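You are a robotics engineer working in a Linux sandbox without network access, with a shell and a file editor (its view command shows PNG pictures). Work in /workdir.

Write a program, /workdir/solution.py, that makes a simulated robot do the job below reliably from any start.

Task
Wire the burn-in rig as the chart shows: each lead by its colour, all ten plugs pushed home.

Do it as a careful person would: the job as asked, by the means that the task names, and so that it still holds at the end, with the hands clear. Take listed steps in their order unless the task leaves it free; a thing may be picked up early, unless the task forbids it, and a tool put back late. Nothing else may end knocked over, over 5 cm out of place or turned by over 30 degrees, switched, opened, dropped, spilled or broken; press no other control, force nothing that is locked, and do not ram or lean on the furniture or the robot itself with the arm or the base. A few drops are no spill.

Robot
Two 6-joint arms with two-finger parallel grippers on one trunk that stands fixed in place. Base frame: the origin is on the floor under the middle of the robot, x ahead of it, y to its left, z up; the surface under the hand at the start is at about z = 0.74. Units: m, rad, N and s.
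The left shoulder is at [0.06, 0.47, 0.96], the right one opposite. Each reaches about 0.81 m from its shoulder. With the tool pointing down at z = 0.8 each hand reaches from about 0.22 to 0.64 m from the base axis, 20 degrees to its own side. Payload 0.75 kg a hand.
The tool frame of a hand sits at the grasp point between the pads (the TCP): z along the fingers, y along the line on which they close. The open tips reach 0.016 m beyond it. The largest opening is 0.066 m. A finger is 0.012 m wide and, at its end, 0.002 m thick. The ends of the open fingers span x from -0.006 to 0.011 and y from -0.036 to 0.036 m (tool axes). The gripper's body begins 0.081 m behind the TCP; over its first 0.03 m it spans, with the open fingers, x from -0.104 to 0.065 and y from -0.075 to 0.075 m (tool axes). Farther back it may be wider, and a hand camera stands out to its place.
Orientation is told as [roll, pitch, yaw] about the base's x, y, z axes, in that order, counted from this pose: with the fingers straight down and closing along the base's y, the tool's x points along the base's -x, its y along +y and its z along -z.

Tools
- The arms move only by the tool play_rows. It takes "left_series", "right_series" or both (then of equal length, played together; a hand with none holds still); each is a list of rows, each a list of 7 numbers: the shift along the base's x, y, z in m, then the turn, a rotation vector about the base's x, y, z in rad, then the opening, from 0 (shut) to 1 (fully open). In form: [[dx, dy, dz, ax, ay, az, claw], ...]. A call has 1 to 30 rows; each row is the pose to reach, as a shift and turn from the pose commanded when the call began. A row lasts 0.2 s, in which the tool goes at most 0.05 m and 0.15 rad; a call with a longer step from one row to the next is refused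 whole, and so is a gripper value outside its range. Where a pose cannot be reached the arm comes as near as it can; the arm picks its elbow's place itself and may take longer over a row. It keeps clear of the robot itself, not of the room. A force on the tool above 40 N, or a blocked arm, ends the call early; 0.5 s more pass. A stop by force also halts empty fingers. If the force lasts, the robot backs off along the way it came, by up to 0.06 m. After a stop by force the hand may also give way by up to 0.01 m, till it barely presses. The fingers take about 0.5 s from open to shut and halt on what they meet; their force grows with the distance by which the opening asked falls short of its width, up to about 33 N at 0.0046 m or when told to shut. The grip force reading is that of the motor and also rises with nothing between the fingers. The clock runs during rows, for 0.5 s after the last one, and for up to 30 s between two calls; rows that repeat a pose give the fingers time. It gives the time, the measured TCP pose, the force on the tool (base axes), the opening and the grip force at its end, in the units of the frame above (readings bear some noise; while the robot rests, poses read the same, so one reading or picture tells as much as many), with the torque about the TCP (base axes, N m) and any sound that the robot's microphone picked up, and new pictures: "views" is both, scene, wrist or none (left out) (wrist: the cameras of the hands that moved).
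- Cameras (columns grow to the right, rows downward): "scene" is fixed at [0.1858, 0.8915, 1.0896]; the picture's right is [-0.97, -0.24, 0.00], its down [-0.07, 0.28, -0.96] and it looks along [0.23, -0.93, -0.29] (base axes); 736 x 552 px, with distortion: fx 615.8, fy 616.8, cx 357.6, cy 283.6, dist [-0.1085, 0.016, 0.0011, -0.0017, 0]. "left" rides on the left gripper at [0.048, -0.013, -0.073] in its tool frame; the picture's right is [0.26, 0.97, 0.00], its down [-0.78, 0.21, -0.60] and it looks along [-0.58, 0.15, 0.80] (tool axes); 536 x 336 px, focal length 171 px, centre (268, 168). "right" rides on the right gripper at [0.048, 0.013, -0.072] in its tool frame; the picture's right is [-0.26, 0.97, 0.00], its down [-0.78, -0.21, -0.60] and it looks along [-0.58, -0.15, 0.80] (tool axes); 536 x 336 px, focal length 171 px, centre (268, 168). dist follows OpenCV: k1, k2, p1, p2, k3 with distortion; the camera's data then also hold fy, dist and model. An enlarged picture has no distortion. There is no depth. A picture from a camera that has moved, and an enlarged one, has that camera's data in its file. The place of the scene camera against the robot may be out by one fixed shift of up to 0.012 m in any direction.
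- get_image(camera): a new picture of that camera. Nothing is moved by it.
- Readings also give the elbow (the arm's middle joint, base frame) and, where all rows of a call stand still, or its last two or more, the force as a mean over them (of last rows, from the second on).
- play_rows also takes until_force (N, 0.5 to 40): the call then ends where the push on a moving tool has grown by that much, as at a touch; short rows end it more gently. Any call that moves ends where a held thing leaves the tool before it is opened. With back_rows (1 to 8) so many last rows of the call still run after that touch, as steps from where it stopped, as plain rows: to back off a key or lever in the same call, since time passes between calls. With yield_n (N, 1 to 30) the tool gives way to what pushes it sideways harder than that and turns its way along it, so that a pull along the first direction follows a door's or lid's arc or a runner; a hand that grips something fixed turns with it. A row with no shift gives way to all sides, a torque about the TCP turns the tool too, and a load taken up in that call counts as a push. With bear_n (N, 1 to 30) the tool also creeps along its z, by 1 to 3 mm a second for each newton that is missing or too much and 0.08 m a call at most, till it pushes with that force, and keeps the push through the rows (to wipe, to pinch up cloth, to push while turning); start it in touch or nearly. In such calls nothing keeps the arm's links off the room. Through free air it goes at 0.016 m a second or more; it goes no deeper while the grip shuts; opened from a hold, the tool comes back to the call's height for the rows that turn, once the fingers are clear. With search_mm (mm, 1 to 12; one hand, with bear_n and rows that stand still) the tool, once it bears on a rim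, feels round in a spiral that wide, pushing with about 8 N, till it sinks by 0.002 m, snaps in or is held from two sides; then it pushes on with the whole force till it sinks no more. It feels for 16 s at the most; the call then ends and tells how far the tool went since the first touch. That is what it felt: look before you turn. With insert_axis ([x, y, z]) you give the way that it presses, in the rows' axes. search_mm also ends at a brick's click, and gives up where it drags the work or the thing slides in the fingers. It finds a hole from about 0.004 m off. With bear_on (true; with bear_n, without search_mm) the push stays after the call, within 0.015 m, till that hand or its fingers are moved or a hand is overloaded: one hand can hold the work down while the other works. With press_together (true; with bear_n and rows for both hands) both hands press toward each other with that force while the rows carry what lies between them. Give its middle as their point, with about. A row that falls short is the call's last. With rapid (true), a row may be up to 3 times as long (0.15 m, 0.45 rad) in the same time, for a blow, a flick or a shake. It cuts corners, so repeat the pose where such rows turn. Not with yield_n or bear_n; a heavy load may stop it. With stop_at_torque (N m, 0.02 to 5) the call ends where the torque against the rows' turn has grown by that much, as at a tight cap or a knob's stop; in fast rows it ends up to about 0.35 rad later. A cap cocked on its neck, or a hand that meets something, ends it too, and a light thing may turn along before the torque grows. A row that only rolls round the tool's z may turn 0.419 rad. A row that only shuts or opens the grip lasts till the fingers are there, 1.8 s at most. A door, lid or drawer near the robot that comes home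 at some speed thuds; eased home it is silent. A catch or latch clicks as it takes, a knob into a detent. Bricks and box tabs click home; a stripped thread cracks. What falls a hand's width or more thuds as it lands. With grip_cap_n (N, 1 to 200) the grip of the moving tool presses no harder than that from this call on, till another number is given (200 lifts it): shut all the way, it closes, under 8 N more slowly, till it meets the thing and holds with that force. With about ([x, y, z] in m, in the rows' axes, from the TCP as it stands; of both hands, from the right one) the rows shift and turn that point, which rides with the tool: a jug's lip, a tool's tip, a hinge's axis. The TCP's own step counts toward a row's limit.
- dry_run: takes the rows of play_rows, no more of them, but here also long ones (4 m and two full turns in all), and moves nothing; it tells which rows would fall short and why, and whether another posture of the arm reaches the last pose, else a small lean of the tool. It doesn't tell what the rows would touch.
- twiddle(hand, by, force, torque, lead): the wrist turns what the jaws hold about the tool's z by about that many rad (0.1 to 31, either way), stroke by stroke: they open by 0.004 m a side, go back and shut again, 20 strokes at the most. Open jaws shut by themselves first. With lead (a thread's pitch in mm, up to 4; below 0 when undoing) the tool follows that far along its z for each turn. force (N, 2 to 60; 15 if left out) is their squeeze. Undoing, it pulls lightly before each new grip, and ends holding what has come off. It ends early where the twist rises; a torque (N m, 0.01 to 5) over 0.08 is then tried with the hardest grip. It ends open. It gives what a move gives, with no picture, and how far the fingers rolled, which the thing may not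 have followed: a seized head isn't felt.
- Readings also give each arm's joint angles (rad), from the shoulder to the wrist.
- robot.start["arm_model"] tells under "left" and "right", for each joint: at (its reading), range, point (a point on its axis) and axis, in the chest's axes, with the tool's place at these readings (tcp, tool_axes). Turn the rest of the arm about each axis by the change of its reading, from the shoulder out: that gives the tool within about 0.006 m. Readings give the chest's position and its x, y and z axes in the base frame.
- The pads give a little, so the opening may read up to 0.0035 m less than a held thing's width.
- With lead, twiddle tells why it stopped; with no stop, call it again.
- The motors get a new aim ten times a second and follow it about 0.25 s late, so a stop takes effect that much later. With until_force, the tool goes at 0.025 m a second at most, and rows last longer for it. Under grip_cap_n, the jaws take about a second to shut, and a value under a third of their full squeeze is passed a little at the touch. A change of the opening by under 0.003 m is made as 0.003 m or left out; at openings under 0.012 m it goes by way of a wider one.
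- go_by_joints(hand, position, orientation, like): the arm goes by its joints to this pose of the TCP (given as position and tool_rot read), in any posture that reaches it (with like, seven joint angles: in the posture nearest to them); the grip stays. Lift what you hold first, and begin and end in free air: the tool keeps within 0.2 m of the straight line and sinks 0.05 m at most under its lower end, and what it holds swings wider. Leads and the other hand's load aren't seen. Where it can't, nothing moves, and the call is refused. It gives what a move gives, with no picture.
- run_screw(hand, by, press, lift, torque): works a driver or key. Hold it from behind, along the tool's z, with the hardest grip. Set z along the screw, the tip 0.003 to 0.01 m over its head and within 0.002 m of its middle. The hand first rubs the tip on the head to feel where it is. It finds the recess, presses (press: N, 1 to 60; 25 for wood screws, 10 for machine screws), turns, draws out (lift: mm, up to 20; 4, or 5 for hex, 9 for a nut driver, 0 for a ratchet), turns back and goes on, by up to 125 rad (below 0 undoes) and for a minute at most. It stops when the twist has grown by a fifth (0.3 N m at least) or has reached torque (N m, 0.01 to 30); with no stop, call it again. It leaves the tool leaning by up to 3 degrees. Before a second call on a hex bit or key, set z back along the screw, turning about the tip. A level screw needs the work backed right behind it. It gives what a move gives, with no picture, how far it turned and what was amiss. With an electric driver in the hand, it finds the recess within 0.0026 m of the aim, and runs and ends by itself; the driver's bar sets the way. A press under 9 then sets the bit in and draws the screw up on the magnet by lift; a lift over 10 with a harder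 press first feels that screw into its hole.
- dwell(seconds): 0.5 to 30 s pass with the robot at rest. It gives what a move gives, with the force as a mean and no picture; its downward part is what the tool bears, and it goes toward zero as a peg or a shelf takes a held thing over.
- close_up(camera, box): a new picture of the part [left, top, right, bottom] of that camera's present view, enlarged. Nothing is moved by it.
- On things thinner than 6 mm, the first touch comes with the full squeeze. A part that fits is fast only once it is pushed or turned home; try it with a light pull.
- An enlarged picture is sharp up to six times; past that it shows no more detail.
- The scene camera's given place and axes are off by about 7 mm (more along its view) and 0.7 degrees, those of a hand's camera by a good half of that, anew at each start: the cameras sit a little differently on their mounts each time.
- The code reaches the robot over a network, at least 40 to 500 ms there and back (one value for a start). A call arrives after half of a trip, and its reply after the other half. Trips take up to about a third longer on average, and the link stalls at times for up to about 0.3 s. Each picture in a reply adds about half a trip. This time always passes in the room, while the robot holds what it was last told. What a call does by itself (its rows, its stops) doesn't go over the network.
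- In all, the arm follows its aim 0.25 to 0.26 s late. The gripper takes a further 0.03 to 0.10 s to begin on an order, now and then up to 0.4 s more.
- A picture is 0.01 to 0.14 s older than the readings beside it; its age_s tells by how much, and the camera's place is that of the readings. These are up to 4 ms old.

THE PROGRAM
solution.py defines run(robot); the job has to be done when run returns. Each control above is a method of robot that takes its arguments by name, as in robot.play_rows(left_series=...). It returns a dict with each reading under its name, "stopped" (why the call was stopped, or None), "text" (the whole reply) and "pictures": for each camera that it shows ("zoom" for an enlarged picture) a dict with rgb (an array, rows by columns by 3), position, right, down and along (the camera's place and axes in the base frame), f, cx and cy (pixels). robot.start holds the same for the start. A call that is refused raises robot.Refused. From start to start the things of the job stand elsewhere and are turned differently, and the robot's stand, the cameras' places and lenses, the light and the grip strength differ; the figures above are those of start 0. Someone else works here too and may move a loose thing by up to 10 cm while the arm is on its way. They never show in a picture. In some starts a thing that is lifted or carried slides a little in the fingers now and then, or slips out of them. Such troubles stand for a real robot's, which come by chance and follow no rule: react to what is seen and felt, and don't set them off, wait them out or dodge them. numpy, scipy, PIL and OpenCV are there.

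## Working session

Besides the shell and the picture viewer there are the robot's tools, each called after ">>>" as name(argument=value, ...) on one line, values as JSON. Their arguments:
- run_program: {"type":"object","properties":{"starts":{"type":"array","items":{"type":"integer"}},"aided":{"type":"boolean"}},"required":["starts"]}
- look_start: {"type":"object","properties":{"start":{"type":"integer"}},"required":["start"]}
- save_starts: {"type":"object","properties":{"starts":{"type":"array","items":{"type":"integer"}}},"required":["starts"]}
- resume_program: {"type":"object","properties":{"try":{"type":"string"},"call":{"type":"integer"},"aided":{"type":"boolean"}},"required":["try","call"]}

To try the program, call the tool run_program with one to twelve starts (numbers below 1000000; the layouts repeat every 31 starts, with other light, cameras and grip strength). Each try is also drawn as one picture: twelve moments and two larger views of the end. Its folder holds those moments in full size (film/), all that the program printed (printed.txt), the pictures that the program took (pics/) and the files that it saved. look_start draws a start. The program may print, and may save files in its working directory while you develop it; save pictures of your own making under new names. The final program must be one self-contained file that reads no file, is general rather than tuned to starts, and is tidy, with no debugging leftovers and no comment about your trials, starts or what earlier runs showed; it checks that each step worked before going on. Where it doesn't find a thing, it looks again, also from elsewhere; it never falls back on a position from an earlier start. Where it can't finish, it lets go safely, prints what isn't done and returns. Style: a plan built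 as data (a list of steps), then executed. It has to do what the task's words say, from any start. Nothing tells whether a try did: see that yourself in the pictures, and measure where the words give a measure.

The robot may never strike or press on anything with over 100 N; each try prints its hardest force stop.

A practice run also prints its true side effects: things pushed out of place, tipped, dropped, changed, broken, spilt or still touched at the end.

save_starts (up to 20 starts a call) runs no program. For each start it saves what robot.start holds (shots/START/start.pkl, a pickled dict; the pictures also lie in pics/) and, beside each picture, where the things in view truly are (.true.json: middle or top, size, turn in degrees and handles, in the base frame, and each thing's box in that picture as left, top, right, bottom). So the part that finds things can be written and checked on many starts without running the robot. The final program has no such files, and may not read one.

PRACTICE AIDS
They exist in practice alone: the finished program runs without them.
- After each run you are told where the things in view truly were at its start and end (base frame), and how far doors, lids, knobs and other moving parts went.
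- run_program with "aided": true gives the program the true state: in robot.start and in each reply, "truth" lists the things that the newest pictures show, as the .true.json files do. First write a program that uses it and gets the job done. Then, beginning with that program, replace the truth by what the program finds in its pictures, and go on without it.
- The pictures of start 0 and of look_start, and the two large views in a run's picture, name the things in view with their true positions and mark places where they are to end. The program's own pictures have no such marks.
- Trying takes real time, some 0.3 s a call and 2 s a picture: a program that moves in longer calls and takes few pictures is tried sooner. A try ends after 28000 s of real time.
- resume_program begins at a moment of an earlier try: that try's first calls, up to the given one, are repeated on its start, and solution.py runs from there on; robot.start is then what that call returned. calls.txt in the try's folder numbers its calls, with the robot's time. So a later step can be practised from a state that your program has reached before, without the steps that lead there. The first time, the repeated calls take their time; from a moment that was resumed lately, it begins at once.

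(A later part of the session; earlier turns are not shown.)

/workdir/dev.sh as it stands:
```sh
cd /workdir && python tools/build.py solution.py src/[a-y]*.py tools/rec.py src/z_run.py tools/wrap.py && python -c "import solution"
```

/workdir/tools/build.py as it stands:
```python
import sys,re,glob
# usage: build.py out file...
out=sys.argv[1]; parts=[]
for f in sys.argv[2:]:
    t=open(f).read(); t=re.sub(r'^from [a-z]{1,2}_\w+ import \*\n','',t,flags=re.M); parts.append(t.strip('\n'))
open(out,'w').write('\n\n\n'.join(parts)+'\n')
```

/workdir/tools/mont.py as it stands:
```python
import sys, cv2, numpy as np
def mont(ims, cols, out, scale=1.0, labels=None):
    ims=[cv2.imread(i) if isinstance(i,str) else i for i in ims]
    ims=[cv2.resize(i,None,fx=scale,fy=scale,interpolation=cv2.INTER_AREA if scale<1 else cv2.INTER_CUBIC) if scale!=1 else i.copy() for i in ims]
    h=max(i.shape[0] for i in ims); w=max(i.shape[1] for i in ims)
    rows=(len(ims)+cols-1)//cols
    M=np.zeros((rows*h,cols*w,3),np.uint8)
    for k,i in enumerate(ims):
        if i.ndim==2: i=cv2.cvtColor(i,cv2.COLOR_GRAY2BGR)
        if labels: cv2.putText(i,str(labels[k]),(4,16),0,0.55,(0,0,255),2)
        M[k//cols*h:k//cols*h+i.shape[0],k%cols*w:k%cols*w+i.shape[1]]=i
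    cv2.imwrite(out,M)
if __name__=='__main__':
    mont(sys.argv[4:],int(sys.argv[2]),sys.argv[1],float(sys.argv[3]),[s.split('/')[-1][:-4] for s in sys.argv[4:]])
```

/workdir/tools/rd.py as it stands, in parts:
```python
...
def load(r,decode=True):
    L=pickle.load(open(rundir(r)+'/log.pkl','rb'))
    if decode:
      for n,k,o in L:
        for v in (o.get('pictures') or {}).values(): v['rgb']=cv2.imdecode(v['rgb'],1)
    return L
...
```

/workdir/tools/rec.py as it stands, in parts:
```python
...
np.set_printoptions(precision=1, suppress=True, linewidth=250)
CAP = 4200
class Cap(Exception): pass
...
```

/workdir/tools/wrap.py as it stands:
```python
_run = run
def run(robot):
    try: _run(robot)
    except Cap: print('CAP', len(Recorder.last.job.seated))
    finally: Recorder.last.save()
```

>>> run_program(starts=[1000,1003,1006,1009,1012,1015,1018,1021,1024,1027,1030,1033])

```text
start 1000: the program ran to its end; ended at 1092 s after 671 calls; force stops 0; side effects: none; picture: runs/052_start1000/film.png
truly, at the start (base frame, m): red lead middle [0.266, 0.032, 0.743]; red plug middle [0.285, 0.301, 0.746], turned -5.0 degrees; red plug middle [0.242, -0.238, 0.746], turned 175.0 degrees; yellow lead middle [0.434, 0.116, 0.743]; yellow plug middle [0.436, 0.348, 0.746], turned 0.0 degrees; yellow plug middle [0.445, -0.115, 0.746], turned -175.0 degrees; green lead middle [0.247, -0.051, 0.743]; green plug middle [0.264, 0.219, 0.748], turned 5.0 degrees; green plug middle [0.219, -0.321, 0.746], turned 175.0 degrees; blue lead middle [0.405, 0.053, 0.743]; blue plug middle [0.383, 0.323, 0.746], turned 2.0 degrees; blue plug middle [0.428, -0.217, 0.746], turned -176.0 degrees; white lead middle [0.403, 0.101, 0.744]; white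 plug middle [0.417, 0.454, 0.746], turned -3.0 degrees; white plug middle [0.377, -0.252, 0.746], turned 177.0 degrees
truly, at the end (base frame, m): red lead middle [0.318, 0.14, 0.752]; red plug middle [0.443, 0.285, 0.77], turned -90.0 degrees; red plug middle [0.443, 0.0, 0.77], turned -90.0 degrees; yellow lead middle [0.352, 0.068, 0.753]; yellow plug middle [0.443, 0.175, 0.77], turned -88.0 degrees; yellow plug middle [0.443, 0.084, 0.769], turned -90.0 degrees; green lead middle [0.308, -0.087, 0.753]; green plug middle [0.443, -0.042, 0.77], turned -91.0 degrees; green plug middle [0.443, -0.175, 0.77], turned -90.0 degrees; blue lead middle [0.375, -0.071, 0.754]; blue plug middle [0.443, 0.042, 0.771], turned -90.0 degrees; blue plug middle [0.443, -0.285, 0.77], turned -91.0 degrees; white lead middle [0.303, 0.141, 0.748]; white plug middle [0.444, 0.385, 0.77], turned -90.0 degrees; white plug middle [0.444, -0.084, 0.77], turned -90.0 degrees
10 of 10 plugs are home.

start 1003: the program ran to its end; ended at 911 s after 595 calls; force stops 0; side effects: none; picture: runs/052_start1003/film.png
truly, at the start (base frame, m): red lead middle [0.362, 0.012, 0.743]; red plug middle [0.381, 0.283, 0.746], turned -8.0 degrees; red plug middle [0.357, -0.259, 0.746], turned 179.0 degrees; yellow lead middle [0.473, -0.001, 0.743]; yellow plug middle [0.483, 0.23, 0.746], turned -3.0 degrees; yellow plug middle [0.476, -0.232, 0.746], turned -174.0 degrees; green lead middle [0.297, -0.138, 0.743]; green plug middle [0.281, 0.133, 0.746], turned 3.0 degrees; green plug middle [0.313, -0.409, 0.746], turned -177.0 degrees; blue lead middle [0.452, -0.216, 0.743]; blue plug middle [0.408, 0.051, 0.746], turned 8.0 degrees; blue plug middle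 [0.488, -0.486, 0.746], turned -172.0 degrees; white lead middle [0.38, 0.017, 0.742]; white plug middle [0.345, 0.37, 0.746], turned 8.0 degrees; white plug middle [0.441, -0.329, 0.746], turned -156.0 degrees
truly, at the end (base frame, m): red lead middle [0.384, 0.057, 0.751]; red plug middle [0.493, 0.235, 0.77], turned -89.0 degrees; red plug middle [0.493, -0.051, 0.77], turned -88.0 degrees; yellow lead middle [0.397, 0.054, 0.755]; yellow plug middle [0.493, 0.125, 0.77], turned -91.0 degrees; yellow plug middle [0.493, 0.034, 0.77], turned -91.0 degrees; green lead middle [0.353, -0.159, 0.753]; green plug middle [0.493, -0.092, 0.77], turned -90.0 degrees; green plug middle [0.493, -0.225, 0.77], turned -89.0 degrees; blue lead middle [0.377, -0.168, 0.751]; blue plug middle [0.493, -0.008, 0.77], turned -91.0 degrees; blue plug middle [0.493, -0.335, 0.77], turned -90.0 degrees; white lead middle [0.381, 0.089, 0.751]; white plug middle [0.494, 0.335, 0.77], turned -91.0 degrees; white plug middle [0.494, -0.134, 0.77], turned -89.0 degrees
10 of 10 plugs are home.

start 1006: the program ran to its end; ended at 1027 s after 663 calls; force stops 0; side effects: none; picture: runs/052_start1006/film.png
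truly, at the start (base frame, m): red lead middle [0.32, 0.01, 0.743]; red plug middle [0.261, 0.271, 0.746], turned 5.0 degrees; red plug middle [0.36, -0.254, 0.746], turned 173.0 degrees; yellow lead middle [0.487, -0.006, 0.743]; yellow plug middle [0.497, 0.226, 0.746], turned -2.0 degrees; yellow plug middle [0.476, -0.237, 0.746], turned 177.0 degrees; green lead middle [0.312, -0.103, 0.743]; green plug middle [0.296, 0.163, 0.746], turned 17.0 degrees; green plug middle [0.352, -0.366, 0.746], turned -154.0 degrees; blue lead middle [0.454, -0.202, 0.743]; blue plug middle [0.461, 0.069, 0.746], turned -2.0 degrees; blue plug middle [0.447, -0.474, 0.746], turned 178.0 degrees; white lead middle [0.393, -0.095, 0.742]; white plug middle [0.411, 0.261, 0.746], turned -3.0 degrees; white plug middle [0.375, -0.451, 0.746], turned 177.0 degrees
truly, at the end (base frame, m): red lead middle [0.37, 0.081, 0.754]; red plug middle [0.493, 0.235, 0.77], turned -90.0 degrees; red plug middle [0.493, -0.05, 0.77], turned -90.0 degrees; yellow lead middle [0.38, 0.072, 0.751]; yellow plug middle [0.493, 0.126, 0.769], turned -93.0 degrees; yellow plug middle [0.493, 0.033, 0.77], turned -88.0 degrees; green lead middle [0.354, -0.158, 0.753]; green plug middle [0.493, -0.092, 0.77], turned -91.0 degrees; green plug middle [0.493, -0.225, 0.77], turned -89.0 degrees; blue lead middle [0.451, -0.137, 0.764]; blue plug middle [0.493, -0.008, 0.769], turned -90.0 degrees; blue plug middle [0.493, -0.334, 0.77], turned -94.0 degrees; white lead middle [0.379, 0.107, 0.752]; white plug middle [0.493, 0.335, 0.77], turned -90.0 degrees; white plug middle [0.493, -0.134, 0.769], turned -89.0 degrees
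10 of 10 plugs are home.

start 1009: the program ran to its end; ended at 1118 s after 713 calls; force stops 0; side effects: none; picture: runs/052_start1009/film.png
truly, at the start (base frame, m): red lead middle [0.321, -0.071, 0.743]; red plug middle [0.347, 0.199, 0.746], turned -6.0 degrees; red plug middle [0.294, -0.342, 0.746], turned 174.0 degrees; yellow lead middle [0.396, 0.01, 0.743]; yellow plug middle [0.386, 0.242, 0.746], turned 3.0 degrees; yellow plug middle [0.419, -0.22, 0.748], turned -170.0 degrees; green lead middle [0.216, -0.079, 0.743]; green plug middle [0.216, 0.193, 0.746], turned 0.0 degrees; green plug middle [0.215, -0.35, 0.746], turned 180.0 degrees; blue lead middle [0.412, -0.186, 0.743]; blue plug middle [0.419, 0.085, 0.746], turned -2.0 degrees; blue plug middle [0.404, -0.458, 0.746], turned 178.0 degrees; white lead middle [0.439, -0.169, 0.742]; white plug middle [0.44, 0.188, 0.746], turned 0.0 degrees; white plug middle [0.437, -0.526, 0.746], turned 180.0 degrees
truly, at the end (base frame, m): red lead middle [0.316, 0.04, 0.753]; red plug middle [0.443, 0.184, 0.77], turned -87.0 degrees; red plug middle [0.443, -0.1, 0.77], turned -90.0 degrees; yellow lead middle [0.33, 0.007, 0.753]; yellow plug middle [0.443, 0.075, 0.77], turned -90.0 degrees; yellow plug middle [0.443, -0.017, 0.77], turned -88.0 degrees; green lead middle [0.305, -0.193, 0.752]; green plug middle [0.443, -0.142, 0.77], turned -90.0 degrees; green plug middle [0.443, -0.275, 0.77], turned -90.0 degrees; blue lead middle [0.376, -0.203, 0.75]; blue plug middle [0.443, -0.058, 0.77], turned -91.0 degrees; blue plug middle [0.443, -0.385, 0.77], turned -89.0 degrees; white lead middle [0.373, 0.005, 0.752]; white plug middle [0.444, 0.285, 0.77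], turned 91.0 degrees; white plug middle [0.444, -0.184, 0.77], turned -89.0 degrees
10 of 10 plugs are home.

start 1012: the program ran to its end; ended at 1105 s after 572 calls; force stops 0; side effects: none; picture: runs/052_start1012/film.png
truly, at the start (base frame, m): red lead middle [0.251, -0.062, 0.743]; red plug middle [0.301, 0.205, 0.746], turned -10.0 degrees; red plug middle [0.202, -0.329, 0.746], turned 170.0 degrees; yellow lead middle [0.421, -0.069, 0.743]; yellow plug middle [0.425, 0.163, 0.746], turned -1.0 degrees; yellow plug middle [0.417, -0.3, 0.746], turned 179.0 degrees; green lead middle [0.381, -0.262, 0.745]; green plug middle [0.381, 0.008, 0.752], turned 7.0 degrees; green plug middle [0.355, -0.532, 0.746], turned 173.0 degrees; blue lead middle [0.384, -0.162, 0.743]; blue plug middle [0.357, 0.108, 0.746], turned 7.0 degrees; blue plug middle [0.401, -0.433, 0.746], turned -175.0 degrees; white lead middle [0.354, -0.103, 0.742]; white plug middle [0.391, 0.237, 0.746], turned 16.0 degrees; white plug middle [0.314, -0.449, 0.746], turned 174.0 degrees
truly, at the end (base frame, m): red lead middle [0.324, 0.019, 0.755]; red plug middle [0.443, 0.185, 0.771], turned -91.0 degrees; red plug middle [0.443, -0.101, 0.77], turned -88.0 degrees; yellow lead middle [0.365, -0.039, 0.758]; yellow plug middle [0.443, 0.075, 0.77], turned 91.0 degrees; yellow plug middle [0.443, -0.017, 0.77], turned -86.0 degrees; green lead middle [0.306, -0.2, 0.751]; green plug middle [0.443, -0.142, 0.77], turned -92.0 degrees; green plug middle [0.443, -0.275, 0.77], turned -89.0 degrees; blue lead middle [0.33, -0.212, 0.752]; blue plug middle [0.443, -0.057, 0.77], turned -92.0 degrees; blue plug middle [0.443, -0.386, 0.769], turned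 -88.0 degrees; white lead middle [0.303, 0.056, 0.75]; white plug middle [0.443, 0.285, 0.769], turned -90.0 degrees; white plug middle [0.443, -0.184, 0.77], turned -90.0 degrees
10 of 10 plugs are home.

start 1015: the program ran to its end; ended at 1182 s after 757 calls; force stops 0; side effects: none; picture: runs/052_start1015/film.png
truly, at the start (base frame, m): red lead middle [0.294, 0.079, 0.743]; red plug middle [0.334, 0.346, 0.746], turned -10.0 degrees; red plug middle [0.254, -0.189, 0.746], turned 171.0 degrees; yellow lead middle [0.463, 0.137, 0.743]; yellow plug middle [0.475, 0.368, 0.746], turned -2.0 degrees; yellow plug middle [0.456, -0.094, 0.746], turned 178.0 degrees; green lead middle [0.3, -0.036, 0.743]; green plug middle [0.34, 0.23, 0.746], turned 1.0 degrees; green plug middle [0.255, -0.304, 0.746], turned 173.0 degrees; blue lead middle [0.435, -0.09, 0.743]; blue plug middle [0.474, 0.179, 0.748], turned -8.0 degrees; blue plug middle [0.398, -0.359, 0.746], turned 172.0 degrees; white lead middle [0.491, 0.147, 0.742]; white plug middle [0.502, 0.503, 0.746], turned -4.0 degrees; white plug middle [0.46, -0.204, 0.746], turned 165.0 degrees
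truly, at the end (base frame, m): red lead middle [0.368, 0.189, 0.754]; red plug middle [0.493, 0.335, 0.77], turned -90.0 degrees; red plug middle [0.493, 0.05, 0.77], turned -89.0 degrees; yellow lead middle [0.387, 0.152, 0.753]; yellow plug middle [0.493, 0.225, 0.77], turned -91.0 degrees; yellow plug middle [0.493, 0.133, 0.77], turned -89.0 degrees; green lead middle [0.356, -0.042, 0.753]; green plug middle [0.493, 0.009, 0.77], turned -91.0 degrees; green plug middle [0.493, -0.125, 0.77], turned -89.0 degrees; blue lead middle [0.375, -0.066, 0.751]; blue plug middle [0.493, 0.092, 0.769], turned -89.0 degrees; blue plug middle [0.493, -0.235, 0.77], turned -91.0 degrees; white lead middle [0.362, 0.211, 0.749]; white plug middle [0.493, 0.435, 0.77], turned -91.0 degrees; white plug middle [0.493, -0.034, 0.77], turned -90.0 degrees
10 of 10 plugs are home.

start 1018: the program ran to its end; ended at 1290 s after 729 calls; force stops 0; side effects: none; picture: runs/052_start1018/film.png
truly, at the start (base frame, m): red lead middle [0.225, 0.025, 0.743]; red plug middle [0.199, 0.295, 0.746], turned 5.0 degrees; red plug middle [0.251, -0.246, 0.746], turned -175.0 degrees; yellow lead middle [0.379, 0.048, 0.743]; yellow plug middle [0.388, 0.279, 0.746], turned -2.0 degrees; yellow plug middle [0.369, -0.184, 0.746], turned 178.0 degrees; green lead middle [0.189, -0.106, 0.743]; green plug middle [0.186, 0.165, 0.746], turned 1.0 degrees; green plug middle [0.193, -0.378, 0.746], turned -179.0 degrees; blue lead middle [0.307, -0.073, 0.743]; blue plug middle [0.297, 0.199, 0.746], turned 2.0 degrees; blue plug middle [0.317, -0.344, 0.746], turned -178.0 degrees; white lead middle [0.328, 0.005, 0.742]; white plug middle [0.295, 0.36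, 0.746], turned 5.0 degrees; white plug middle [0.36, -0.35, 0.746], turned -175.0 degrees
truly, at the end (base frame, m): red lead middle [0.269, 0.083, 0.752]; red plug middle [0.393, 0.235, 0.77], turned -90.0 degrees; red plug middle [0.393, -0.05, 0.77], turned -90.0 degrees; yellow lead middle [0.281, 0.056, 0.752]; yellow plug middle [0.393, 0.125, 0.769], turned -90.0 degrees; yellow plug middle [0.393, 0.033, 0.77], turned -88.0 degrees; green lead middle [0.303, -0.23, 0.756]; green plug middle [0.393, -0.092, 0.77], turned -91.0 degrees; green plug middle [0.393, -0.226, 0.77], turned -86.0 degrees; blue lead middle [0.282, -0.155, 0.75]; blue plug middle [0.393, -0.007, 0.77], turned -94.0 degrees; blue plug middle [0.393, -0.335, 0.769], turned -90.0 degrees; white lead middle [0.279, 0.07, 0.749]; white plug middle [0.394, 0.335, 0.77], turned -90.0 degrees; white plug middle [0.393, -0.135, 0.77], turned -88.0 degrees
10 of 10 plugs are home.

start 1021: the program ran to its end; ended at 1059 s after 609 calls; force stops 0; side effects: none; picture: runs/052_start1021/film.png
truly, at the start (base frame, m): red lead middle [0.286, 0.086, 0.743]; red plug middle [0.26, 0.355, 0.746], turned 15.0 degrees; red plug middle [0.301, -0.184, 0.746], turned -172.0 degrees; yellow lead middle [0.448, 0.026, 0.743]; yellow plug middle [0.448, 0.257, 0.746], turned 0.0 degrees; yellow plug middle [0.446, -0.206, 0.746], turned -180.0 degrees; green lead middle [0.274, -0.085, 0.743]; green plug middle [0.253, 0.185, 0.746], turned 6.0 degrees; green plug middle [0.292, -0.356, 0.746], turned -176.0 degrees; blue lead middle [0.36, -0.041, 0.743]; blue plug middle [0.348, 0.23, 0.746], turned 3.0 degrees; blue plug middle [0.372, -0.312, 0.746], turned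 -177.0 degrees; white lead middle [0.383, 0.072, 0.742]; white plug middle [0.35, 0.427, 0.746], turned 5.0 degrees; white plug middle [0.415, -0.283, 0.746], turned -175.0 degrees
truly, at the end (base frame, m): red lead middle [0.319, 0.135, 0.752]; red plug middle [0.443, 0.285, 0.77], turned -90.0 degrees; red plug middle [0.443, 0.0, 0.77], turned -89.0 degrees; yellow lead middle [0.359, 0.086, 0.754]; yellow plug middle [0.443, 0.175, 0.77], turned -90.0 degrees; yellow plug middle [0.443, 0.084, 0.77], turned -90.0 degrees; green lead middle [0.304, -0.107, 0.753]; green plug middle [0.443, -0.042, 0.771], turned -91.0 degrees; green plug middle [0.443, -0.175, 0.77], turned -90.0 degrees; blue lead middle [0.327, -0.11, 0.751]; blue plug middle [0.443, 0.042, 0.77], turned -91.0 degrees; blue plug middle [0.443, -0.285, 0.77], turned -90.0 degrees; white lead middle [0.341, 0.128, 0.749]; white plug middle [0.444, 0.385, 0.77], turned -91.0 degrees; white plug middle [0.444, -0.084, 0.77], turned -90.0 degrees
10 of 10 plugs are home.

start 1024: the program ran to its end; ended at 1080 s after 646 calls; force stops 0; side effects: none; picture: runs/052_start1024/film.png
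truly, at the start (base frame, m): red lead middle [0.258, 0.078, 0.743]; red plug middle [0.265, 0.348, 0.746], turned -2.0 degrees; red plug middle [0.244, -0.191, 0.746], turned -176.0 degrees; yellow lead middle [0.433, -0.017, 0.743]; yellow plug middle [0.418, 0.214, 0.746], turned 4.0 degrees; yellow plug middle [0.447, -0.248, 0.746], turned -176.0 degrees; green lead middle [0.263, -0.114, 0.743]; green plug middle [0.22, 0.149, 0.746], turned -6.0 degrees; green plug middle [0.315, -0.377, 0.746], turned -170.0 degrees; blue lead middle [0.36, 0.024, 0.743]; blue plug middle [0.348, 0.288, 0.746], turned -2.0 degrees; blue plug middle [0.37, -0.236, 0.746], turned 162.0 degrees; white lead middle [0.367, 0.039, 0.743]; white plug middle [0.427, 0.389, 0.746], turned -8.0 degrees; white plug middle [0.316, -0.312, 0.746], turned 172.0 degrees
truly, at the end (base frame, m): red lead middle [0.317, 0.137, 0.751]; red plug middle [0.443, 0.0, 0.77], turned -91.0 degrees; yellow lead middle [0.365, 0.071, 0.755]; yellow plug middle [0.443, 0.175, 0.77], turned -89.0 degrees; yellow plug middle [0.443, 0.083, 0.77], turned -88.0 degrees; green lead middle [0.322, -0.057, 0.753]; green plug middle [0.443, -0.042, 0.77], turned -92.0 degrees; green plug middle [0.443, -0.175, 0.77], turned -91.0 degrees; blue lead middle [0.352, -0.088, 0.751]; blue plug middle [0.443, 0.042, 0.77], turned -89.0 degrees; blue plug middle [0.443, -0.285, 0.77], turned -91.0 degrees; white lead middle [0.303, 0.132, 0.749]; white plug middle [0.443, 0.385, 0.77], turned -89.0 degrees; white plug middle [0.442, -0.084, 0.77], turned -90.0 degrees
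10 of 10 plugs are home.

start 1027: the program did not end by itself; ended at 9093 s after 4032 calls; force stops 0; side effects: none; picture: runs/052_start1027/film.png
truly, at the start (base frame, m): red lead middle [0.382, 0.028, 0.743]; red plug middle [0.413, 0.298, 0.746], turned -7.0 degrees; red plug middle [0.351, -0.242, 0.746], turned 173.0 degrees; yellow lead middle [0.465, 0.103, 0.743]; yellow plug middle [0.488, 0.334, 0.746], turned -2.0 degrees; yellow plug middle [0.429, -0.125, 0.746], turned 171.0 degrees; green lead middle [0.291, 0.01, 0.743]; green plug middle [0.301, 0.281, 0.746], turned -2.0 degrees; green plug middle [0.281, -0.262, 0.746], turned 178.0 degrees; blue lead middle [0.42, -0.116, 0.743]; blue plug middle [0.413, 0.155, 0.746], turned 2.0 degrees; blue plug middle [0.428, -0.388, 0.746], turned -178.0 degrees; white lead middle [0.436, -0.158, 0.744]; white plug middle [0.256, 0.065, 0.746], turned 84.0 degrees; white plug middle [0.452, -0.498, 0.746], turned 179.0 degrees
truly, at the end (base frame, m): red lead middle [0.371, 0.081, 0.751]; red plug middle [0.492, 0.235, 0.77], turned -91.0 degrees; red plug middle [0.493, -0.05, 0.77], turned -90.0 degrees; yellow lead middle [0.417, 0.037, 0.76]; yellow plug middle [0.493, 0.125, 0.77], turned -89.0 degrees; yellow plug middle [0.493, 0.034, 0.769], turned -90.0 degrees; green lead middle [0.383, -0.089, 0.755]; green plug middle [0.493, -0.092, 0.769], turned -91.0 degrees; green plug middle [0.493, -0.225, 0.77], turned -91.0 degrees; blue lead middle [0.412, -0.131, 0.751]; blue plug middle [0.493, -0.007, 0.77], turned -92.0 degrees; blue plug middle [0.493, -0.334, 0.769], turned -93.0 degrees; white lead middle [0.434, -0.166, 0.744]; white plug middle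 [0.254, -0.03, 0.746], turned 109.0 degrees; white plug middle [0.452, -0.496, 0.746], turned 178.0 degrees

start 1030: the program ran to its end; ended at 1181 s after 699 calls; force stops 0; side effects: none; picture: runs/052_start1030/film.png
truly, at the start (base frame, m): red lead middle [0.277, 0.046, 0.743]; red plug middle [0.261, 0.317, 0.746], turned 2.0 degrees; red plug middle [0.287, -0.224, 0.746], turned -177.0 degrees; yellow lead middle [0.403, 0.012, 0.744]; yellow plug middle [0.419, 0.242, 0.746], turned -4.0 degrees; yellow plug middle [0.384, -0.218, 0.746], turned -180.0 degrees; green lead middle [0.306, -0.181, 0.743]; green plug middle [0.253, 0.085, 0.746], turned 15.0 degrees; green plug middle [0.346, -0.45, 0.746], turned -172.0 degrees; blue lead middle [0.398, -0.104, 0.743]; blue plug middle [0.34, 0.158, 0.746], turned 20.0 degrees; blue plug middle [0.444, -0.371, 0.746], turned -168.0 degrees; white lead middle [0.398, 0.079, 0.754]; white plug middle [0.328, 0.421, 0.746], turned 17.0 degrees; white plug middle [0.51, -0.227, 0.805], turned -125.0 degrees
truly, at the end (base frame, m): red lead middle [0.328, 0.116, 0.752]; red plug middle [0.443, 0.285, 0.77], turned -90.0 degrees; red plug middle [0.443, 0.0, 0.77], turned -89.0 degrees; yellow lead middle [0.372, 0.065, 0.757]; yellow plug middle [0.443, 0.175, 0.769], turned -90.0 degrees; yellow plug middle [0.442, 0.083, 0.77], turned -86.0 degrees; green lead middle [0.307, -0.088, 0.752]; green plug middle [0.443, -0.042, 0.77], turned -90.0 degrees; green plug middle [0.442, -0.174, 0.769], turned -92.0 degrees; blue lead middle [0.332, -0.12, 0.752]; blue plug middle [0.443, 0.043, 0.77], turned -91.0 degrees; blue plug middle [0.443, -0.285, 0.769], turned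 -90.0 degrees; white lead middle [0.344, 0.147, 0.752]; white plug middle [0.444, 0.385, 0.77], turned -90.0 degrees; white plug middle [0.443, -0.084, 0.77], turned -90.0 degrees
10 of 10 plugs are home.

start 1033: the program ran to its end; ended at 998 s after 630 calls; force stops 0; side effects: none; picture: runs/052_start1033/film.png
truly, at the start (base frame, m): red lead middle [0.289, 0.155, 0.743]; red plug middle [0.279, 0.427, 0.746], turned 2.0 degrees; red plug middle [0.299, -0.116, 0.746], turned -178.0 degrees; yellow lead middle [0.428, 0.088, 0.744]; yellow plug middle [0.421, 0.319, 0.746], turned 4.0 degrees; yellow plug middle [0.445, -0.143, 0.746], turned -175.0 degrees; green lead middle [0.235, 0.046, 0.743]; green plug middle [0.248, 0.317, 0.746], turned -3.0 degrees; green plug middle [0.221, -0.225, 0.746], turned 177.0 degrees; blue lead middle [0.432, -0.124, 0.743]; blue plug middle [0.447, 0.144, 0.746], turned 5.0 degrees; blue plug middle [0.414, -0.393, 0.746], turned 176.0 degrees; white lead middle [0.362, 0.004, 0.742]; white plug middle [0.349, 0.36, 0.746], turned 2.0 degrees; white plug middle [0.375, -0.353, 0.746], turned -178.0 degrees
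truly, at the end (base frame, m): red lead middle [0.319, 0.182, 0.752]; red plug middle [0.443, 0.335, 0.77], turned -90.0 degrees; red plug middle [0.443, 0.05, 0.77], turned -89.0 degrees; yellow lead middle [0.324, 0.186, 0.755]; yellow plug middle [0.443, 0.225, 0.77], turned -90.0 degrees; yellow plug middle [0.443, 0.134, 0.77], turned -89.0 degrees; green lead middle [0.304, -0.052, 0.752]; green plug middle [0.443, 0.008, 0.77], turned -91.0 degrees; green plug middle [0.443, -0.125, 0.77], turned -89.0 degrees; blue lead middle [0.341, -0.042, 0.752]; blue plug middle [0.443, 0.092, 0.77], turned -92.0 degrees; blue plug middle [0.443, -0.234, 0.77], turned -91.0 degrees; white lead middle [0.359, 0.141, 0.749]; white plug middle [0.443, 0.435, 0.77], turned -89.0 degrees; white plug middle [0.443, -0.034, 0.77], turned -89.0 degrees
10 of 10 plugs are home.
```

```bash
cd /workdir && ls runs/052_start1027 && ls runs/052_start1027/pics | wc -l && ls runs/052_start1027/pics | head -60 | tr '\n' ' ' && cat runs/052_start1027/printed.txt | head; head -50 runs/052_start1027/calls.txt | cut -c1-120; tail -3 runs/052_start1027/calls.txt | cut -c1-200
```

```text
calls.txt
film
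film.png
pics
printed.txt
solution.py
3186
000_left.json 000_left.png 000_right.json 000_right.png 000_scene.json 000_scene.png 007_left.json 007_left.png 009_left.json 009_left.png 012_left.json 012_left.png 013_zoom.json 013_zoom.png 015_left.json 015_left.png 018_left.json 018_left.png 020_left.json 020_left.png 023_zoom.json 023_zoom.png 025_zoom.json 025_zoom.png 028_zoom.json 028_zoom.png 030_zoom.json 030_zoom.png 036_right.json 036_right.png 038_right.json 038_right.png 041_right.json 041_right.png 042_zoom.json 042_zoom.png 044_right.json 044_right.png 047_right.json 047_right.png 049_right.json 049_right.png 052_zoom.json 052_zoom.png 054_zoom.json 054_zoom.png 057_zoom.json 057_zoom.png 059_zoom.json 059_zoom.png 062_zoom.json 062_zoom.png 063_zoom.json 063_zoom.png 065_zoom.json 065_zoom.png 066_zoom.json 066_zoom.png 069_zoom.json 069_zoom.png 1 3.2 s play_rows
2 5.7 s play_rows
3 9.5 s play_rows
4 11.5 s play_rows
5 11.5 s get_image
6 13.5 s play_rows
7 13.6 s get_image
8 17.2 s play_rows
9 17.3 s get_image
10 17.6 s close_up
11 20.2 s play_rows
12 20.2 s get_image
13 22.9 s play_rows
14 23.0 s get_image
15 25.8 s play_rows
16 25.9 s get_image
17 28.7 s play_rows
18 28.8 s close_up
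19 31.4 s play_rows
20 31.4 s close_up
21 34.0 s play_rows
22 34.0 s close_up
23 36.5 s play_rows
24 36.6 s close_up
25 40.6 s play_rows
26 44.4 s play_rows
27 46.2 s play_rows
28 46.2 s get_image
29 48.2 s play_rows
30 48.3 s get_image
31 51.9 s play_rows
32 52.0 s get_image
33 52.3 s close_up
34 54.8 s play_rows
35 54.9 s get_image
36 57.5 s play_rows
37 57.6 s get_image
38 60.4 s play_rows
39 60.5 s get_image
40 63.3 s play_rows
41 63.4 s close_up
42 65.9 s play_rows
43 65.9 s close_up
44 68.5 s play_rows
45 68.5 s close_up
46 71.1 s play_rows
47 71.1 s close_up
48 76.0 s play_rows
49 76.1 s close_up
50 76.3 s close_up
4030 9081.3 s close_up
4031 9088.4 s play_rows
4032 9092.6 s play_rows
```

View /workdir/runs/052_start1027/film.png

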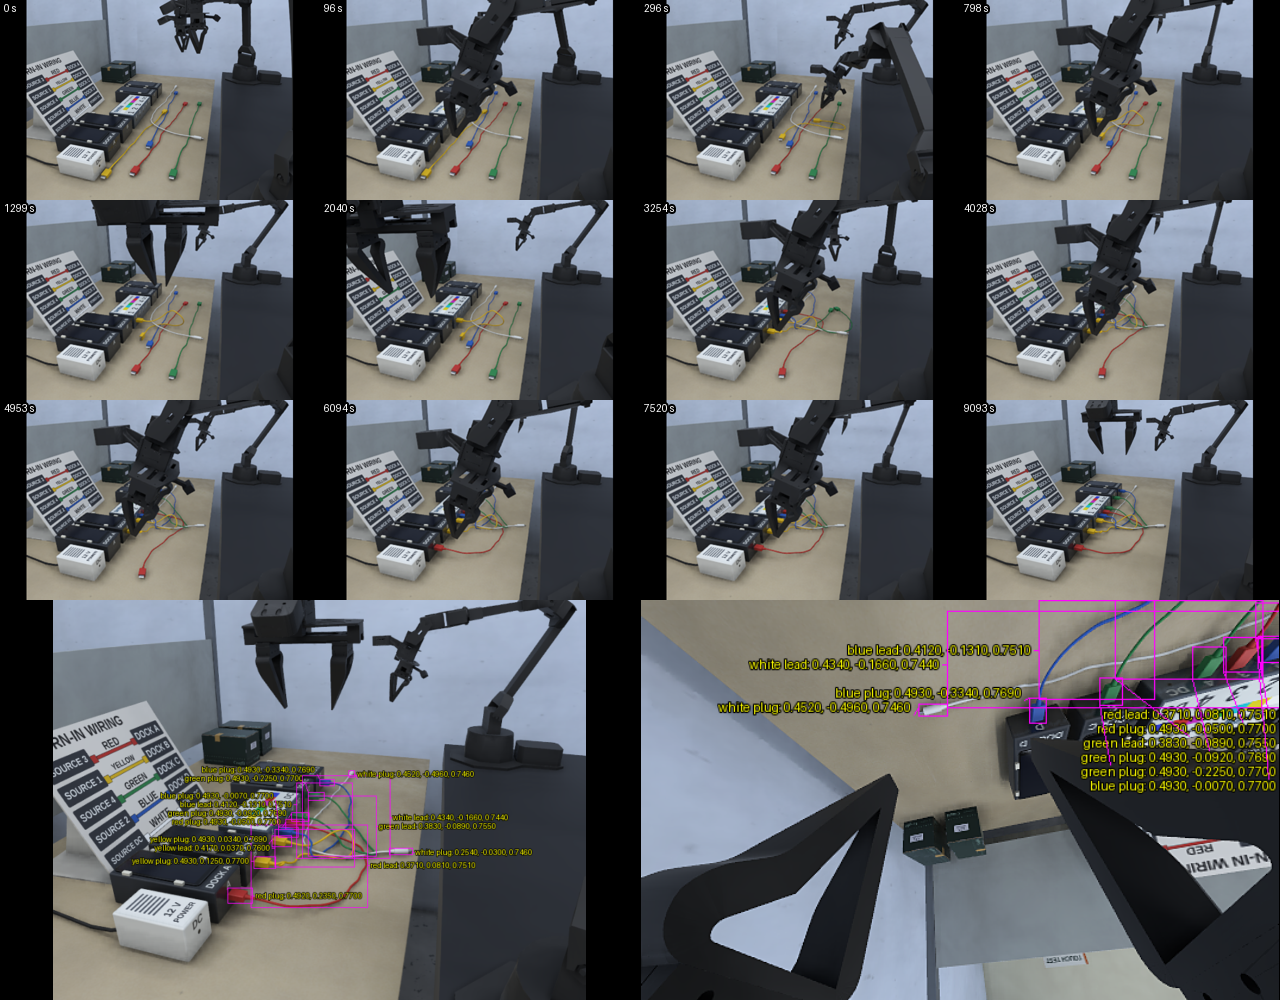

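```bash
cd /workdir && python - <<'EOF'
import cv2,numpy as np
names='007_left 009_left 025_zoom 028_zoom 036_right 038_right 042_zoom 044_right 052_zoom 054_zoom 057_zoom 059_zoom'.split()
ims=[]
for n in names:
    im=cv2.imread(f'runs/052_start1027/pics/{n}.png'); im=cv2.resize(im[::-1,::-1].copy(),(402,252),interpolation=cv2.INTER_AREA); cv2.putText(im,n,(4,20),0,0.6,(0,0,255),2); ims.append(im)
cv2.imwrite('v/t.png',np.vstack([np.hstack(ims[i:i+4]) for i in range(0,12,4)]))
EOF
sed -i 's/^CAP = 4200/CAP = 330/' tools/rec.py && sh dev.sh
```

```text
(no output)
```

View /workdir/v/t.png

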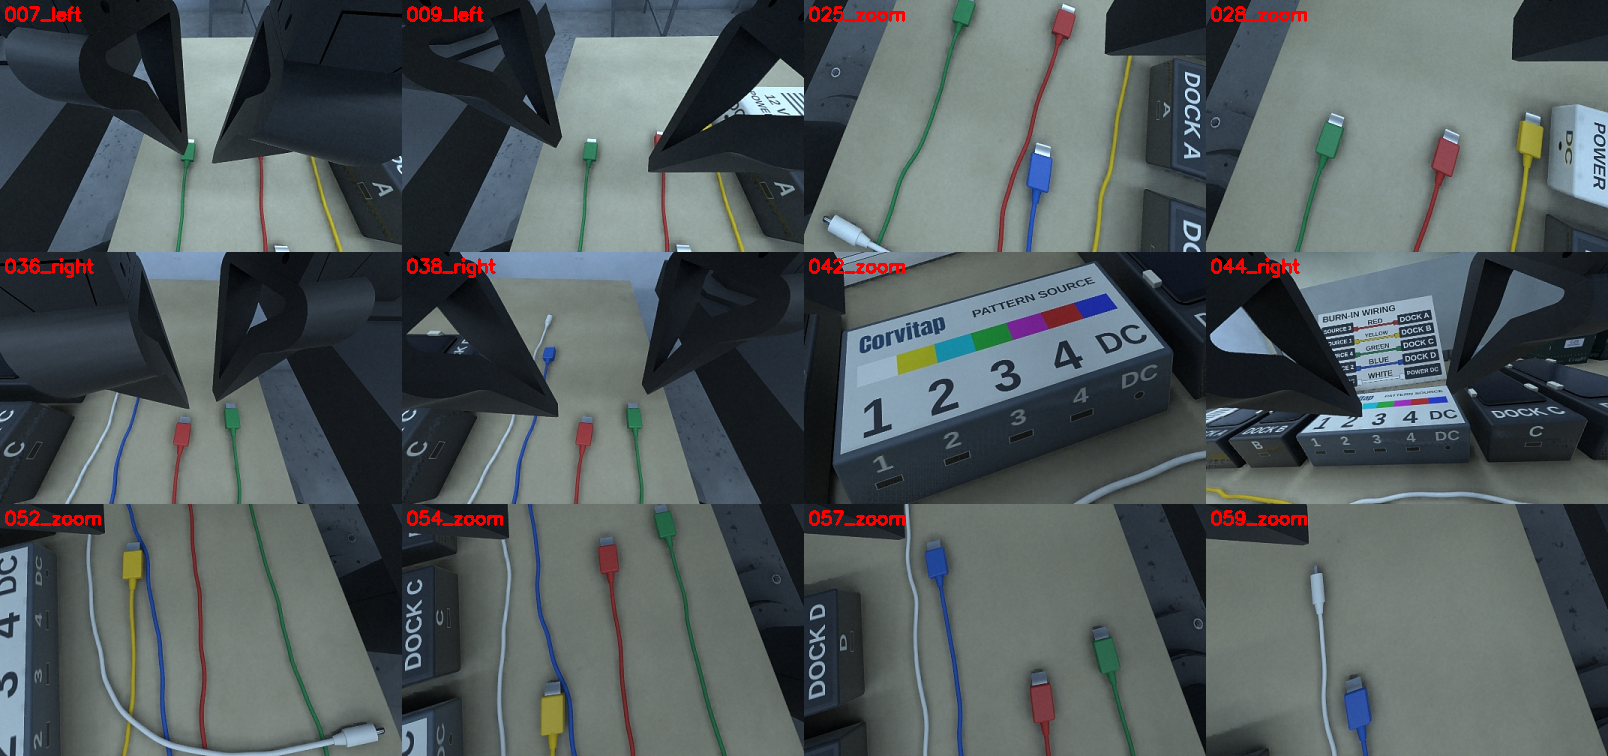

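>>> run_program(starts=[1027])

```text
start 1027: the program ran to its end; ended at 331 s after 205 calls; force stops 0; side effects: burn yellow lead b is still touched; picture: runs/053_start1027/film.png
truly, at the start (base frame, m): red lead middle [0.382, 0.028, 0.743]; red plug middle [0.413, 0.298, 0.746], turned -7.0 degrees; red plug middle [0.351, -0.242, 0.746], turned 173.0 degrees; yellow lead middle [0.465, 0.103, 0.743]; yellow plug middle [0.488, 0.334, 0.746], turned -2.0 degrees; yellow plug middle [0.429, -0.125, 0.746], turned 171.0 degrees; green lead middle [0.291, 0.01, 0.743]; green plug middle [0.301, 0.281, 0.746], turned -2.0 degrees; green plug middle [0.281, -0.262, 0.746], turned 178.0 degrees; blue lead middle [0.42, -0.116, 0.743]; blue plug middle [0.413, 0.155, 0.746], turned 2.0 degrees; blue plug middle [0.428, -0.388, 0.746], turned -178.0 degrees; white lead middle [0.436, -0.158, 0.744]; white plug middle [0.256, 0.065, 0.746], turned 84.0 degrees; white plug middle [0.452, -0.498, 0.746], turned 179.0 degrees
truly, at the end (base frame, m): red lead middle [0.382, 0.028, 0.743]; red plug middle [0.413, 0.298, 0.746], turned -7.0 degrees; red plug middle [0.351, -0.242, 0.746], turned 173.0 degrees; yellow lead middle [0.453, 0.013, 0.746]; yellow plug middle [0.475, 0.24, 0.746], turned -16.0 degrees; yellow plug middle [0.446, -0.216, 0.764], turned -180.0 degrees; green lead middle [0.291, 0.01, 0.743]; green plug middle [0.301, 0.281, 0.746], turned -2.0 degrees; green plug middle [0.281, -0.262, 0.746], turned 178.0 degrees; blue lead middle [0.419, -0.117, 0.743]; blue plug middle [0.413, 0.154, 0.746], turned 1.0 degrees; blue plug middle [0.428, -0.389, 0.746], turned -178.0 degrees; white lead middle [0.446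, -0.161, 0.744]; white plug middle [0.256, 0.066, 0.746], turned 83.0 degrees; white plug middle [0.452, -0.498, 0.746], turned 178.0 degrees
CAP 0
```

```bash
cd /workdir && grep -vE " (label|sight) " runs/053_start1027/trace.txt | cut -c1-130 | head -70; cat tools/rd.py; cd tools; python - <<'EOF'
from rd import *
L=load('053:1027',False)
for i,(n,kw,o) in enumerate(L):
    if 'state' in o and n=='close_up':
        im=cv2.imdecode(list(o['pictures'].values())[0]['rgb'],1)
        print(i,kw['camera'],o['state']['table'],np.median(im.reshape(-1,3),0))
EOF
```

```text
  14 #7 seat 204 [-6.6 1.6 4.3 4.3 -3.4 -2.6]
  17 #10 lock 0.96
  30 #18 spot blue 1.00 0.94 [-95. 216.8 3.6] 90.00 0.51 -0.13
  32 #20 spot red 0.98 0.97 [-93.9 360.5 5.5] 84.00 0.00 0.00
  32 #20 spot green 0.60 0.52 [-210.1 257.4 12.2] 276.00 0.69 1.35
  32 #20 spot green 0.59 0.56 [-209.8 234.1 11. ] 276.00 0.77 1.44
  32 #20 spot blue 1.00 0.97 [-94.7 218.5 4.8] 90.00 0.00 0.00
  36 #22 spot red 0.99 0.99 [-93.4 361.4 5.3] 84.00 0.00 0.00
  36 #22 spot yellow 1.00 0.99 [-19.3 397.8 5.9] 90.00 0.00 0.00
  36 #22 spot green 0.96 0.97 [-205.9 344.3 4.9] 90.00 0.00 0.00
  50 #30 seat 206 [-2.5 -1.6 4.1 2.2 0.9 1.2]
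  54 #33 lock 0.96
  66 #41 spot yellow 1.00 0.88 [-81.1 -89.4 5.3] 258.00 0.00 0.00
  66 #41 spot blue 0.63 0.51 [-87.4 -69.2 10.9] 102.00 0.57 0.00
  69 #43 spot red 1.00 1.00 [-159. -206. 5.7] 264.00 0.00 0.00
  69 #43 spot yellow 1.00 0.91 [-81.2 -89.1 5.2] 258.00 0.00 0.00
  72 #45 spot red 0.99 0.92 [-158.7 -205.4 4.5] 264.00 0.14 0.00
  72 #45 spot green 1.00 0.95 [-229.1 -221.6 1.2] 264.00 0.81 -0.29
  72 #45 spot blue 1.00 0.94 [ -79.7 -351.4 4.9] 270.00 0.00 0.00
  75 #47 spot blue 1.00 0.94 [ -80. -347.9 3. ] 270.00 0.80 0.30
  80 #50 chart 0 10
  83 #53 chart 10 10
  93 #59 spot blue 1.00 0.99 [ -80.5 -351.7 5.2] 270.00 0.00 0.00
  95 #61 spot red 1.00 0.99 [-158.9 -205.6 5.5] 264.00 0.00 0.00
  95 #61 spot green 1.00 0.90 [-227.6 -225.7 10.2] 270.00 0.00 0.70
  95 #61 spot blue 0.61 0.51 [ 62. -340.5 13.6] 186.00 0.00 -1.30
  99 #63 spot yellow 1.00 0.94 [-81.4 -89.2 5.5] 258.00 0.00 0.00
 102 #65 spot yellow 1.00 0.98 [-81.4 -89.3 5.7] 258.00 0.00 0.00
 104 #67 spot yellow 1.00 0.87 [-81.2 -89.1 5.7] 258.00 0.00 0.00
 104 #67 spot blue 0.67 0.62 [-91.8 -74.9 12.7] 270.00 0.59 -1.45
 104 #67 spot blue 0.69 0.27 [72.9 46.6 64.5] 258.00 1.09 0.37
 104 #67 spot blue 0.60 0.21 [69.5 72.7 68.2] 102.00 0.87 -0.23
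 115 #70 spot blue 0.98 0.92 [-95. 218.9 5.1] 90.00 0.00 0.00
 115 #70 spot white 0.56 0.42 [ 56.2 242.3 67.3] 186.00 0.57 0.00
 118 #72 spot yellow 0.99 1.00 [-19.2 397.9 5.4] 90.00 0.00 0.00
 118 #72 spot green 0.98 0.91 [-206.9 345.2 4.1] 90.00 0.16 0.16
 118 #72 spot white 0.87 0.27 [ 42.2 315.7 64.3] 186.00 0.00 0.00
 118 #72 spot white 0.77 0.41 [103.4 316.1 64.3] 0.00 0.00 0.00
 121 #74 spot yellow 0.99 0.99 [-18.8 397.4 5.5] 90.00 0.00 0.00
 129 #80 spot yellow 0.99 0.99 [-20.2 398.4 6. ] 90.00 0.00 0.00
 129 #80 spot green 0.98 0.94 [-206. 347.6 7. ] 90.00 0.00 0.00
 131 #82 spot red 0.73 0.84 [-94.2 363.1 6. ] 78.00 0.00 0.00
 131 #82 spot yellow 0.68 0.78 [-17.1 362.9 13.7] 84.00 0.59 1.55
 131 #82 spot green 1.00 0.92 [-206.1 345.5 5.3] 90.00 0.00 0.00
 131 #82 spot blue 0.94 0.88 [-97.3 221.5 12.9] 90.00 0.58 -1.19
 135 #84 spot blue 1.00 0.90 [-96.8 220.3 11. ] 90.00 0.00 0.59
 146 #89 spot red 1.00 1.00 [-158.8 -206. 5.5] 264.00 0.00 0.00
 146 #89 spot green 0.97 0.90 [-228.3 -225.8 5.3] 270.00 0.00 0.00
 146 #89 spot green 0.62 0.42 [-234.3 -136.3 5.9] 90.00 0.00 0.00
 150 #91 spot red 0.87 0.96 [-158.8 -205.2 5.4] 264.00 0.00 0.00
 150 #91 spot green 1.00 0.95 [-228.5 -221.6 0.9] 264.00 0.79 0.00
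 150 #91 spot blue 1.00 0.97 [ -80.1 -351.1 5. ] 270.00 0.00 0.00
 152 #93 spot blue 1.00 0.89 [ -81. -351.8 6.3] 270.00 0.00 0.00
 155 #95 FAILED find all plugs
 155 #95 TRY yellow SOURCE 1
 159 #97 spot yellow 1.00 0.96 [-81.6 -89.6 5.6] 258.00 0.00 0.00
 159 #97 grip (right relay 14.00 0.00 0 0 7.00 1.50) 25.81 1.50
 159 #97 bend 0.05
 159 #97 place 102.41 ([ -60. -210. 6.] -90.00)
 164 #99 close 0.99 [0.8 0.6 0.4] 6.04 -0.01 0.00 0.00
 164 #99 grip (right relay 14.00 0.00 0 0 7.00 1.50) 23.78 1.50
 164 #99 GRIP [-78.7 -75.1 6. ] -99.15 0.00 0.00 (right relay 14.00 0.00 0 0 7.00 1.50)
 164 #99 bend 0.10
 164 #99 place 102.43 ([ -60. -210. 6.] -90.00)
 177 #99 lowered [-0.2 -0.3 -3.4 1.8 -0. -0.5]
 179 #99 gripped 19.00 -3.43 [ 0.7 0.4 -3.1 1.6 -1.9 1.6]
 197 #99 laid 18.90 [-1. 0.7 0.1 2.8 3.4 -4.7]
 200 #99 TRY yellow SOURCE 1
 203 #123 spot red 1.00 0.99 [-158.9 -205.9 5.8] 264.00 0.00 0.00
 203 #123 spot yellow 1.00 0.99 [ -61.2 -223.5 5.6] 270.00 0.00 0.00
import sys,pickle,glob,os; sys.path[:0]=['/workdir/src','/workdir/tools']
import cv2,numpy as np
from mont import mont
np.set_printoptions(precision=2, suppress=True, linewidth=200)
def rundir(r): return r if os.path.isdir(str(r)) else ("/workdir/runs/%03d_start%s"%(int(r.split(":")[0]),r.split(":")[1]) if ":" in str(r) else glob.glob(f"/workdir/runs/{int(r):03d}_*")[0])
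def load(r,decode=True):
    L=pickle.load(open(rundir(r)+'/log.pkl','rb'))
    if decode:
      for n,k,o in L:
        for v in (o.get('pictures') or {}).values(): v['rgb']=cv2.imdecode(v['rgb'],1)
    return L
class Fake:
    def __init__(s,start): s.start=start
def bgr(p,scale=1):
    im=np.clip(p.rgb[...,::-1],0,255).astype(np.uint8).copy()
    return im if scale==1 else cv2.resize(im,None,fx=scale,fy=scale,interpolation=cv2.INTER_CUBIC)
def dots(im,px,col=(0,0,255),scale=1,r=0):
    for u in np.asarray(px).reshape(-1,2):
        if np.abs(u).max()<5000: cv2.circle(im,tuple(int(v) for v in (u+.5)*scale),r,col,-1)
    return im
def up(im): return cv2.rotate(im,cv2.ROTATE_180)
def shots(L,Arm,Picture):
    """stations: dict(tag, side, reply, pics)"""
    out=[];tag=None;last=L[0][2]
    for n,k,o in L[1:]:
        if n=='note': tag=k; continue
        if 'left_position' in o: last=o
        for c,v in (o.get('pictures') or {}).items():
            if c=='scene': continue
            side=k.get('camera',c)
            if out and out[-1]['side']==side and out[-1]['mv'] is mv: out[-1]['pics'].append(Picture(v))
            else: out.append(dict(tag=tag,side=side,reply=last,pics=[Picture(v)],mv=mv))
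        if n not in('get_image','close_up'): mv=o
    return out
def arms_at(L,i):
    from c_arm import Arm
    st=dict(L[0][2]); st['pictures']={k:dict(v,rgb=cv2.imdecode(v['rgb'],1) if v['rgb'].ndim<3 else v['rgb']) for k,v in st['pictures'].items()}
    A=[Arm(Fake(st),s) for s in ('left','right')]
    for n,k,o in L[:i+1]:
        if 'state' in o:
            for a in A: a.base=o['state']['base']
    return A
10 left [150. 150. 150.] [69. 86. 96.]
18 left [150. 150. 150.] [120. 132. 128.]
20 left [115.89 113.36  94.17] [125. 137. 132.]
22 left [112.12  95.95  92.91] [126. 139. 134.]
24 left [87.05 89.71 77.19] [147. 163. 159.]
33 right [150. 150. 150.] [60. 68. 71.]
41 right [150. 150. 150.] [105. 112. 107.]
43 right [99.63 96.5  82.84] [100. 107. 102.]
45 right [90.6  84.3  79.03] [ 99. 107. 102.]
47 right [90.6  84.3  79.03] [110. 119. 113.]
49 right [90.6  84.3  79.03] [76. 90. 94.]
50 right [90.6  84.3  79.03] [87. 95. 97.]
52 right [90.6  84.3  79.03] [ 84.  98. 100.]
53 right [90.6  84.3  79.03] [ 87.  96. 100.]
55 right [90.6  84.3  79.03] [ 97. 104.  99.]
57 right [90.6  84.3  79.03] [110. 118. 113.]
59 right [90.6  84.3  79.03] [106. 114. 109.]
61 right [90.6  84.3  79.03] [88. 95. 94.]
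63 right [90.6  84.3  79.03] [ 97. 102. 100.]
65 right [95.18 88.49 81.61] [109. 117. 112.]
67 right [94.31 95.75 80.59] [ 96. 104.  98.]
70 left [87.05 89.71 77.19] [87. 95. 92.]
72 left [91.55 91.37 73.49] [136. 151. 145.]
74 left [118.65 103.22  89.25] [144. 159. 154.]
76 left [118.65 103.22  89.25] [147. 162. 158.]
78 left [118.65 103.22  89.25] [141. 156. 151.]
80 left [118.65 103.22  89.25] [132. 146. 140.]
82 left [118.65 103.22  89.25] [117. 129. 124.]
84 left [95.12 95.01 80.09] [116. 127. 124.]
86 left [120.96 118.96 111.84] [104. 114. 110.]
89 right [85.75 84.71 73.33] [101. 108. 103.]
91 right [94.21 81.69 77.62] [104. 112. 107.]
93 right [94.21 81.69 77.62] [108. 116. 111.]
95 right [94.21 81.69 77.62] [104. 113. 107.]
97 right [94.21 81.69 77.62] [107. 115. 109.]
99 right [93.62 84.5  77.77] [ 95. 100.  95.]
123 right [85.35 80.17 69.39] [101. 109. 104.]
125 right [85.35 80.17 69.39] [ 99. 106. 101.]
127 right [91.24 91.01 70.33] [85. 90. 86.]
151 right [91.24 91.01 70.33] [ 97. 103.  99.]
153 right [82.57 80.92 72.01] [101. 109. 104.]
155 right [82.57 80.92 72.01] [ 95. 101.  96.]
181 right [64.76 69.62 61.06] [101. 108. 103.]
183 right [83.21 87.07 75.18] [102. 110. 105.]
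185 right [83.21 87.07 75.18] [117. 125. 119.]
187 right [106.88 102.9   96.41] [ 94. 100.  95.]
```

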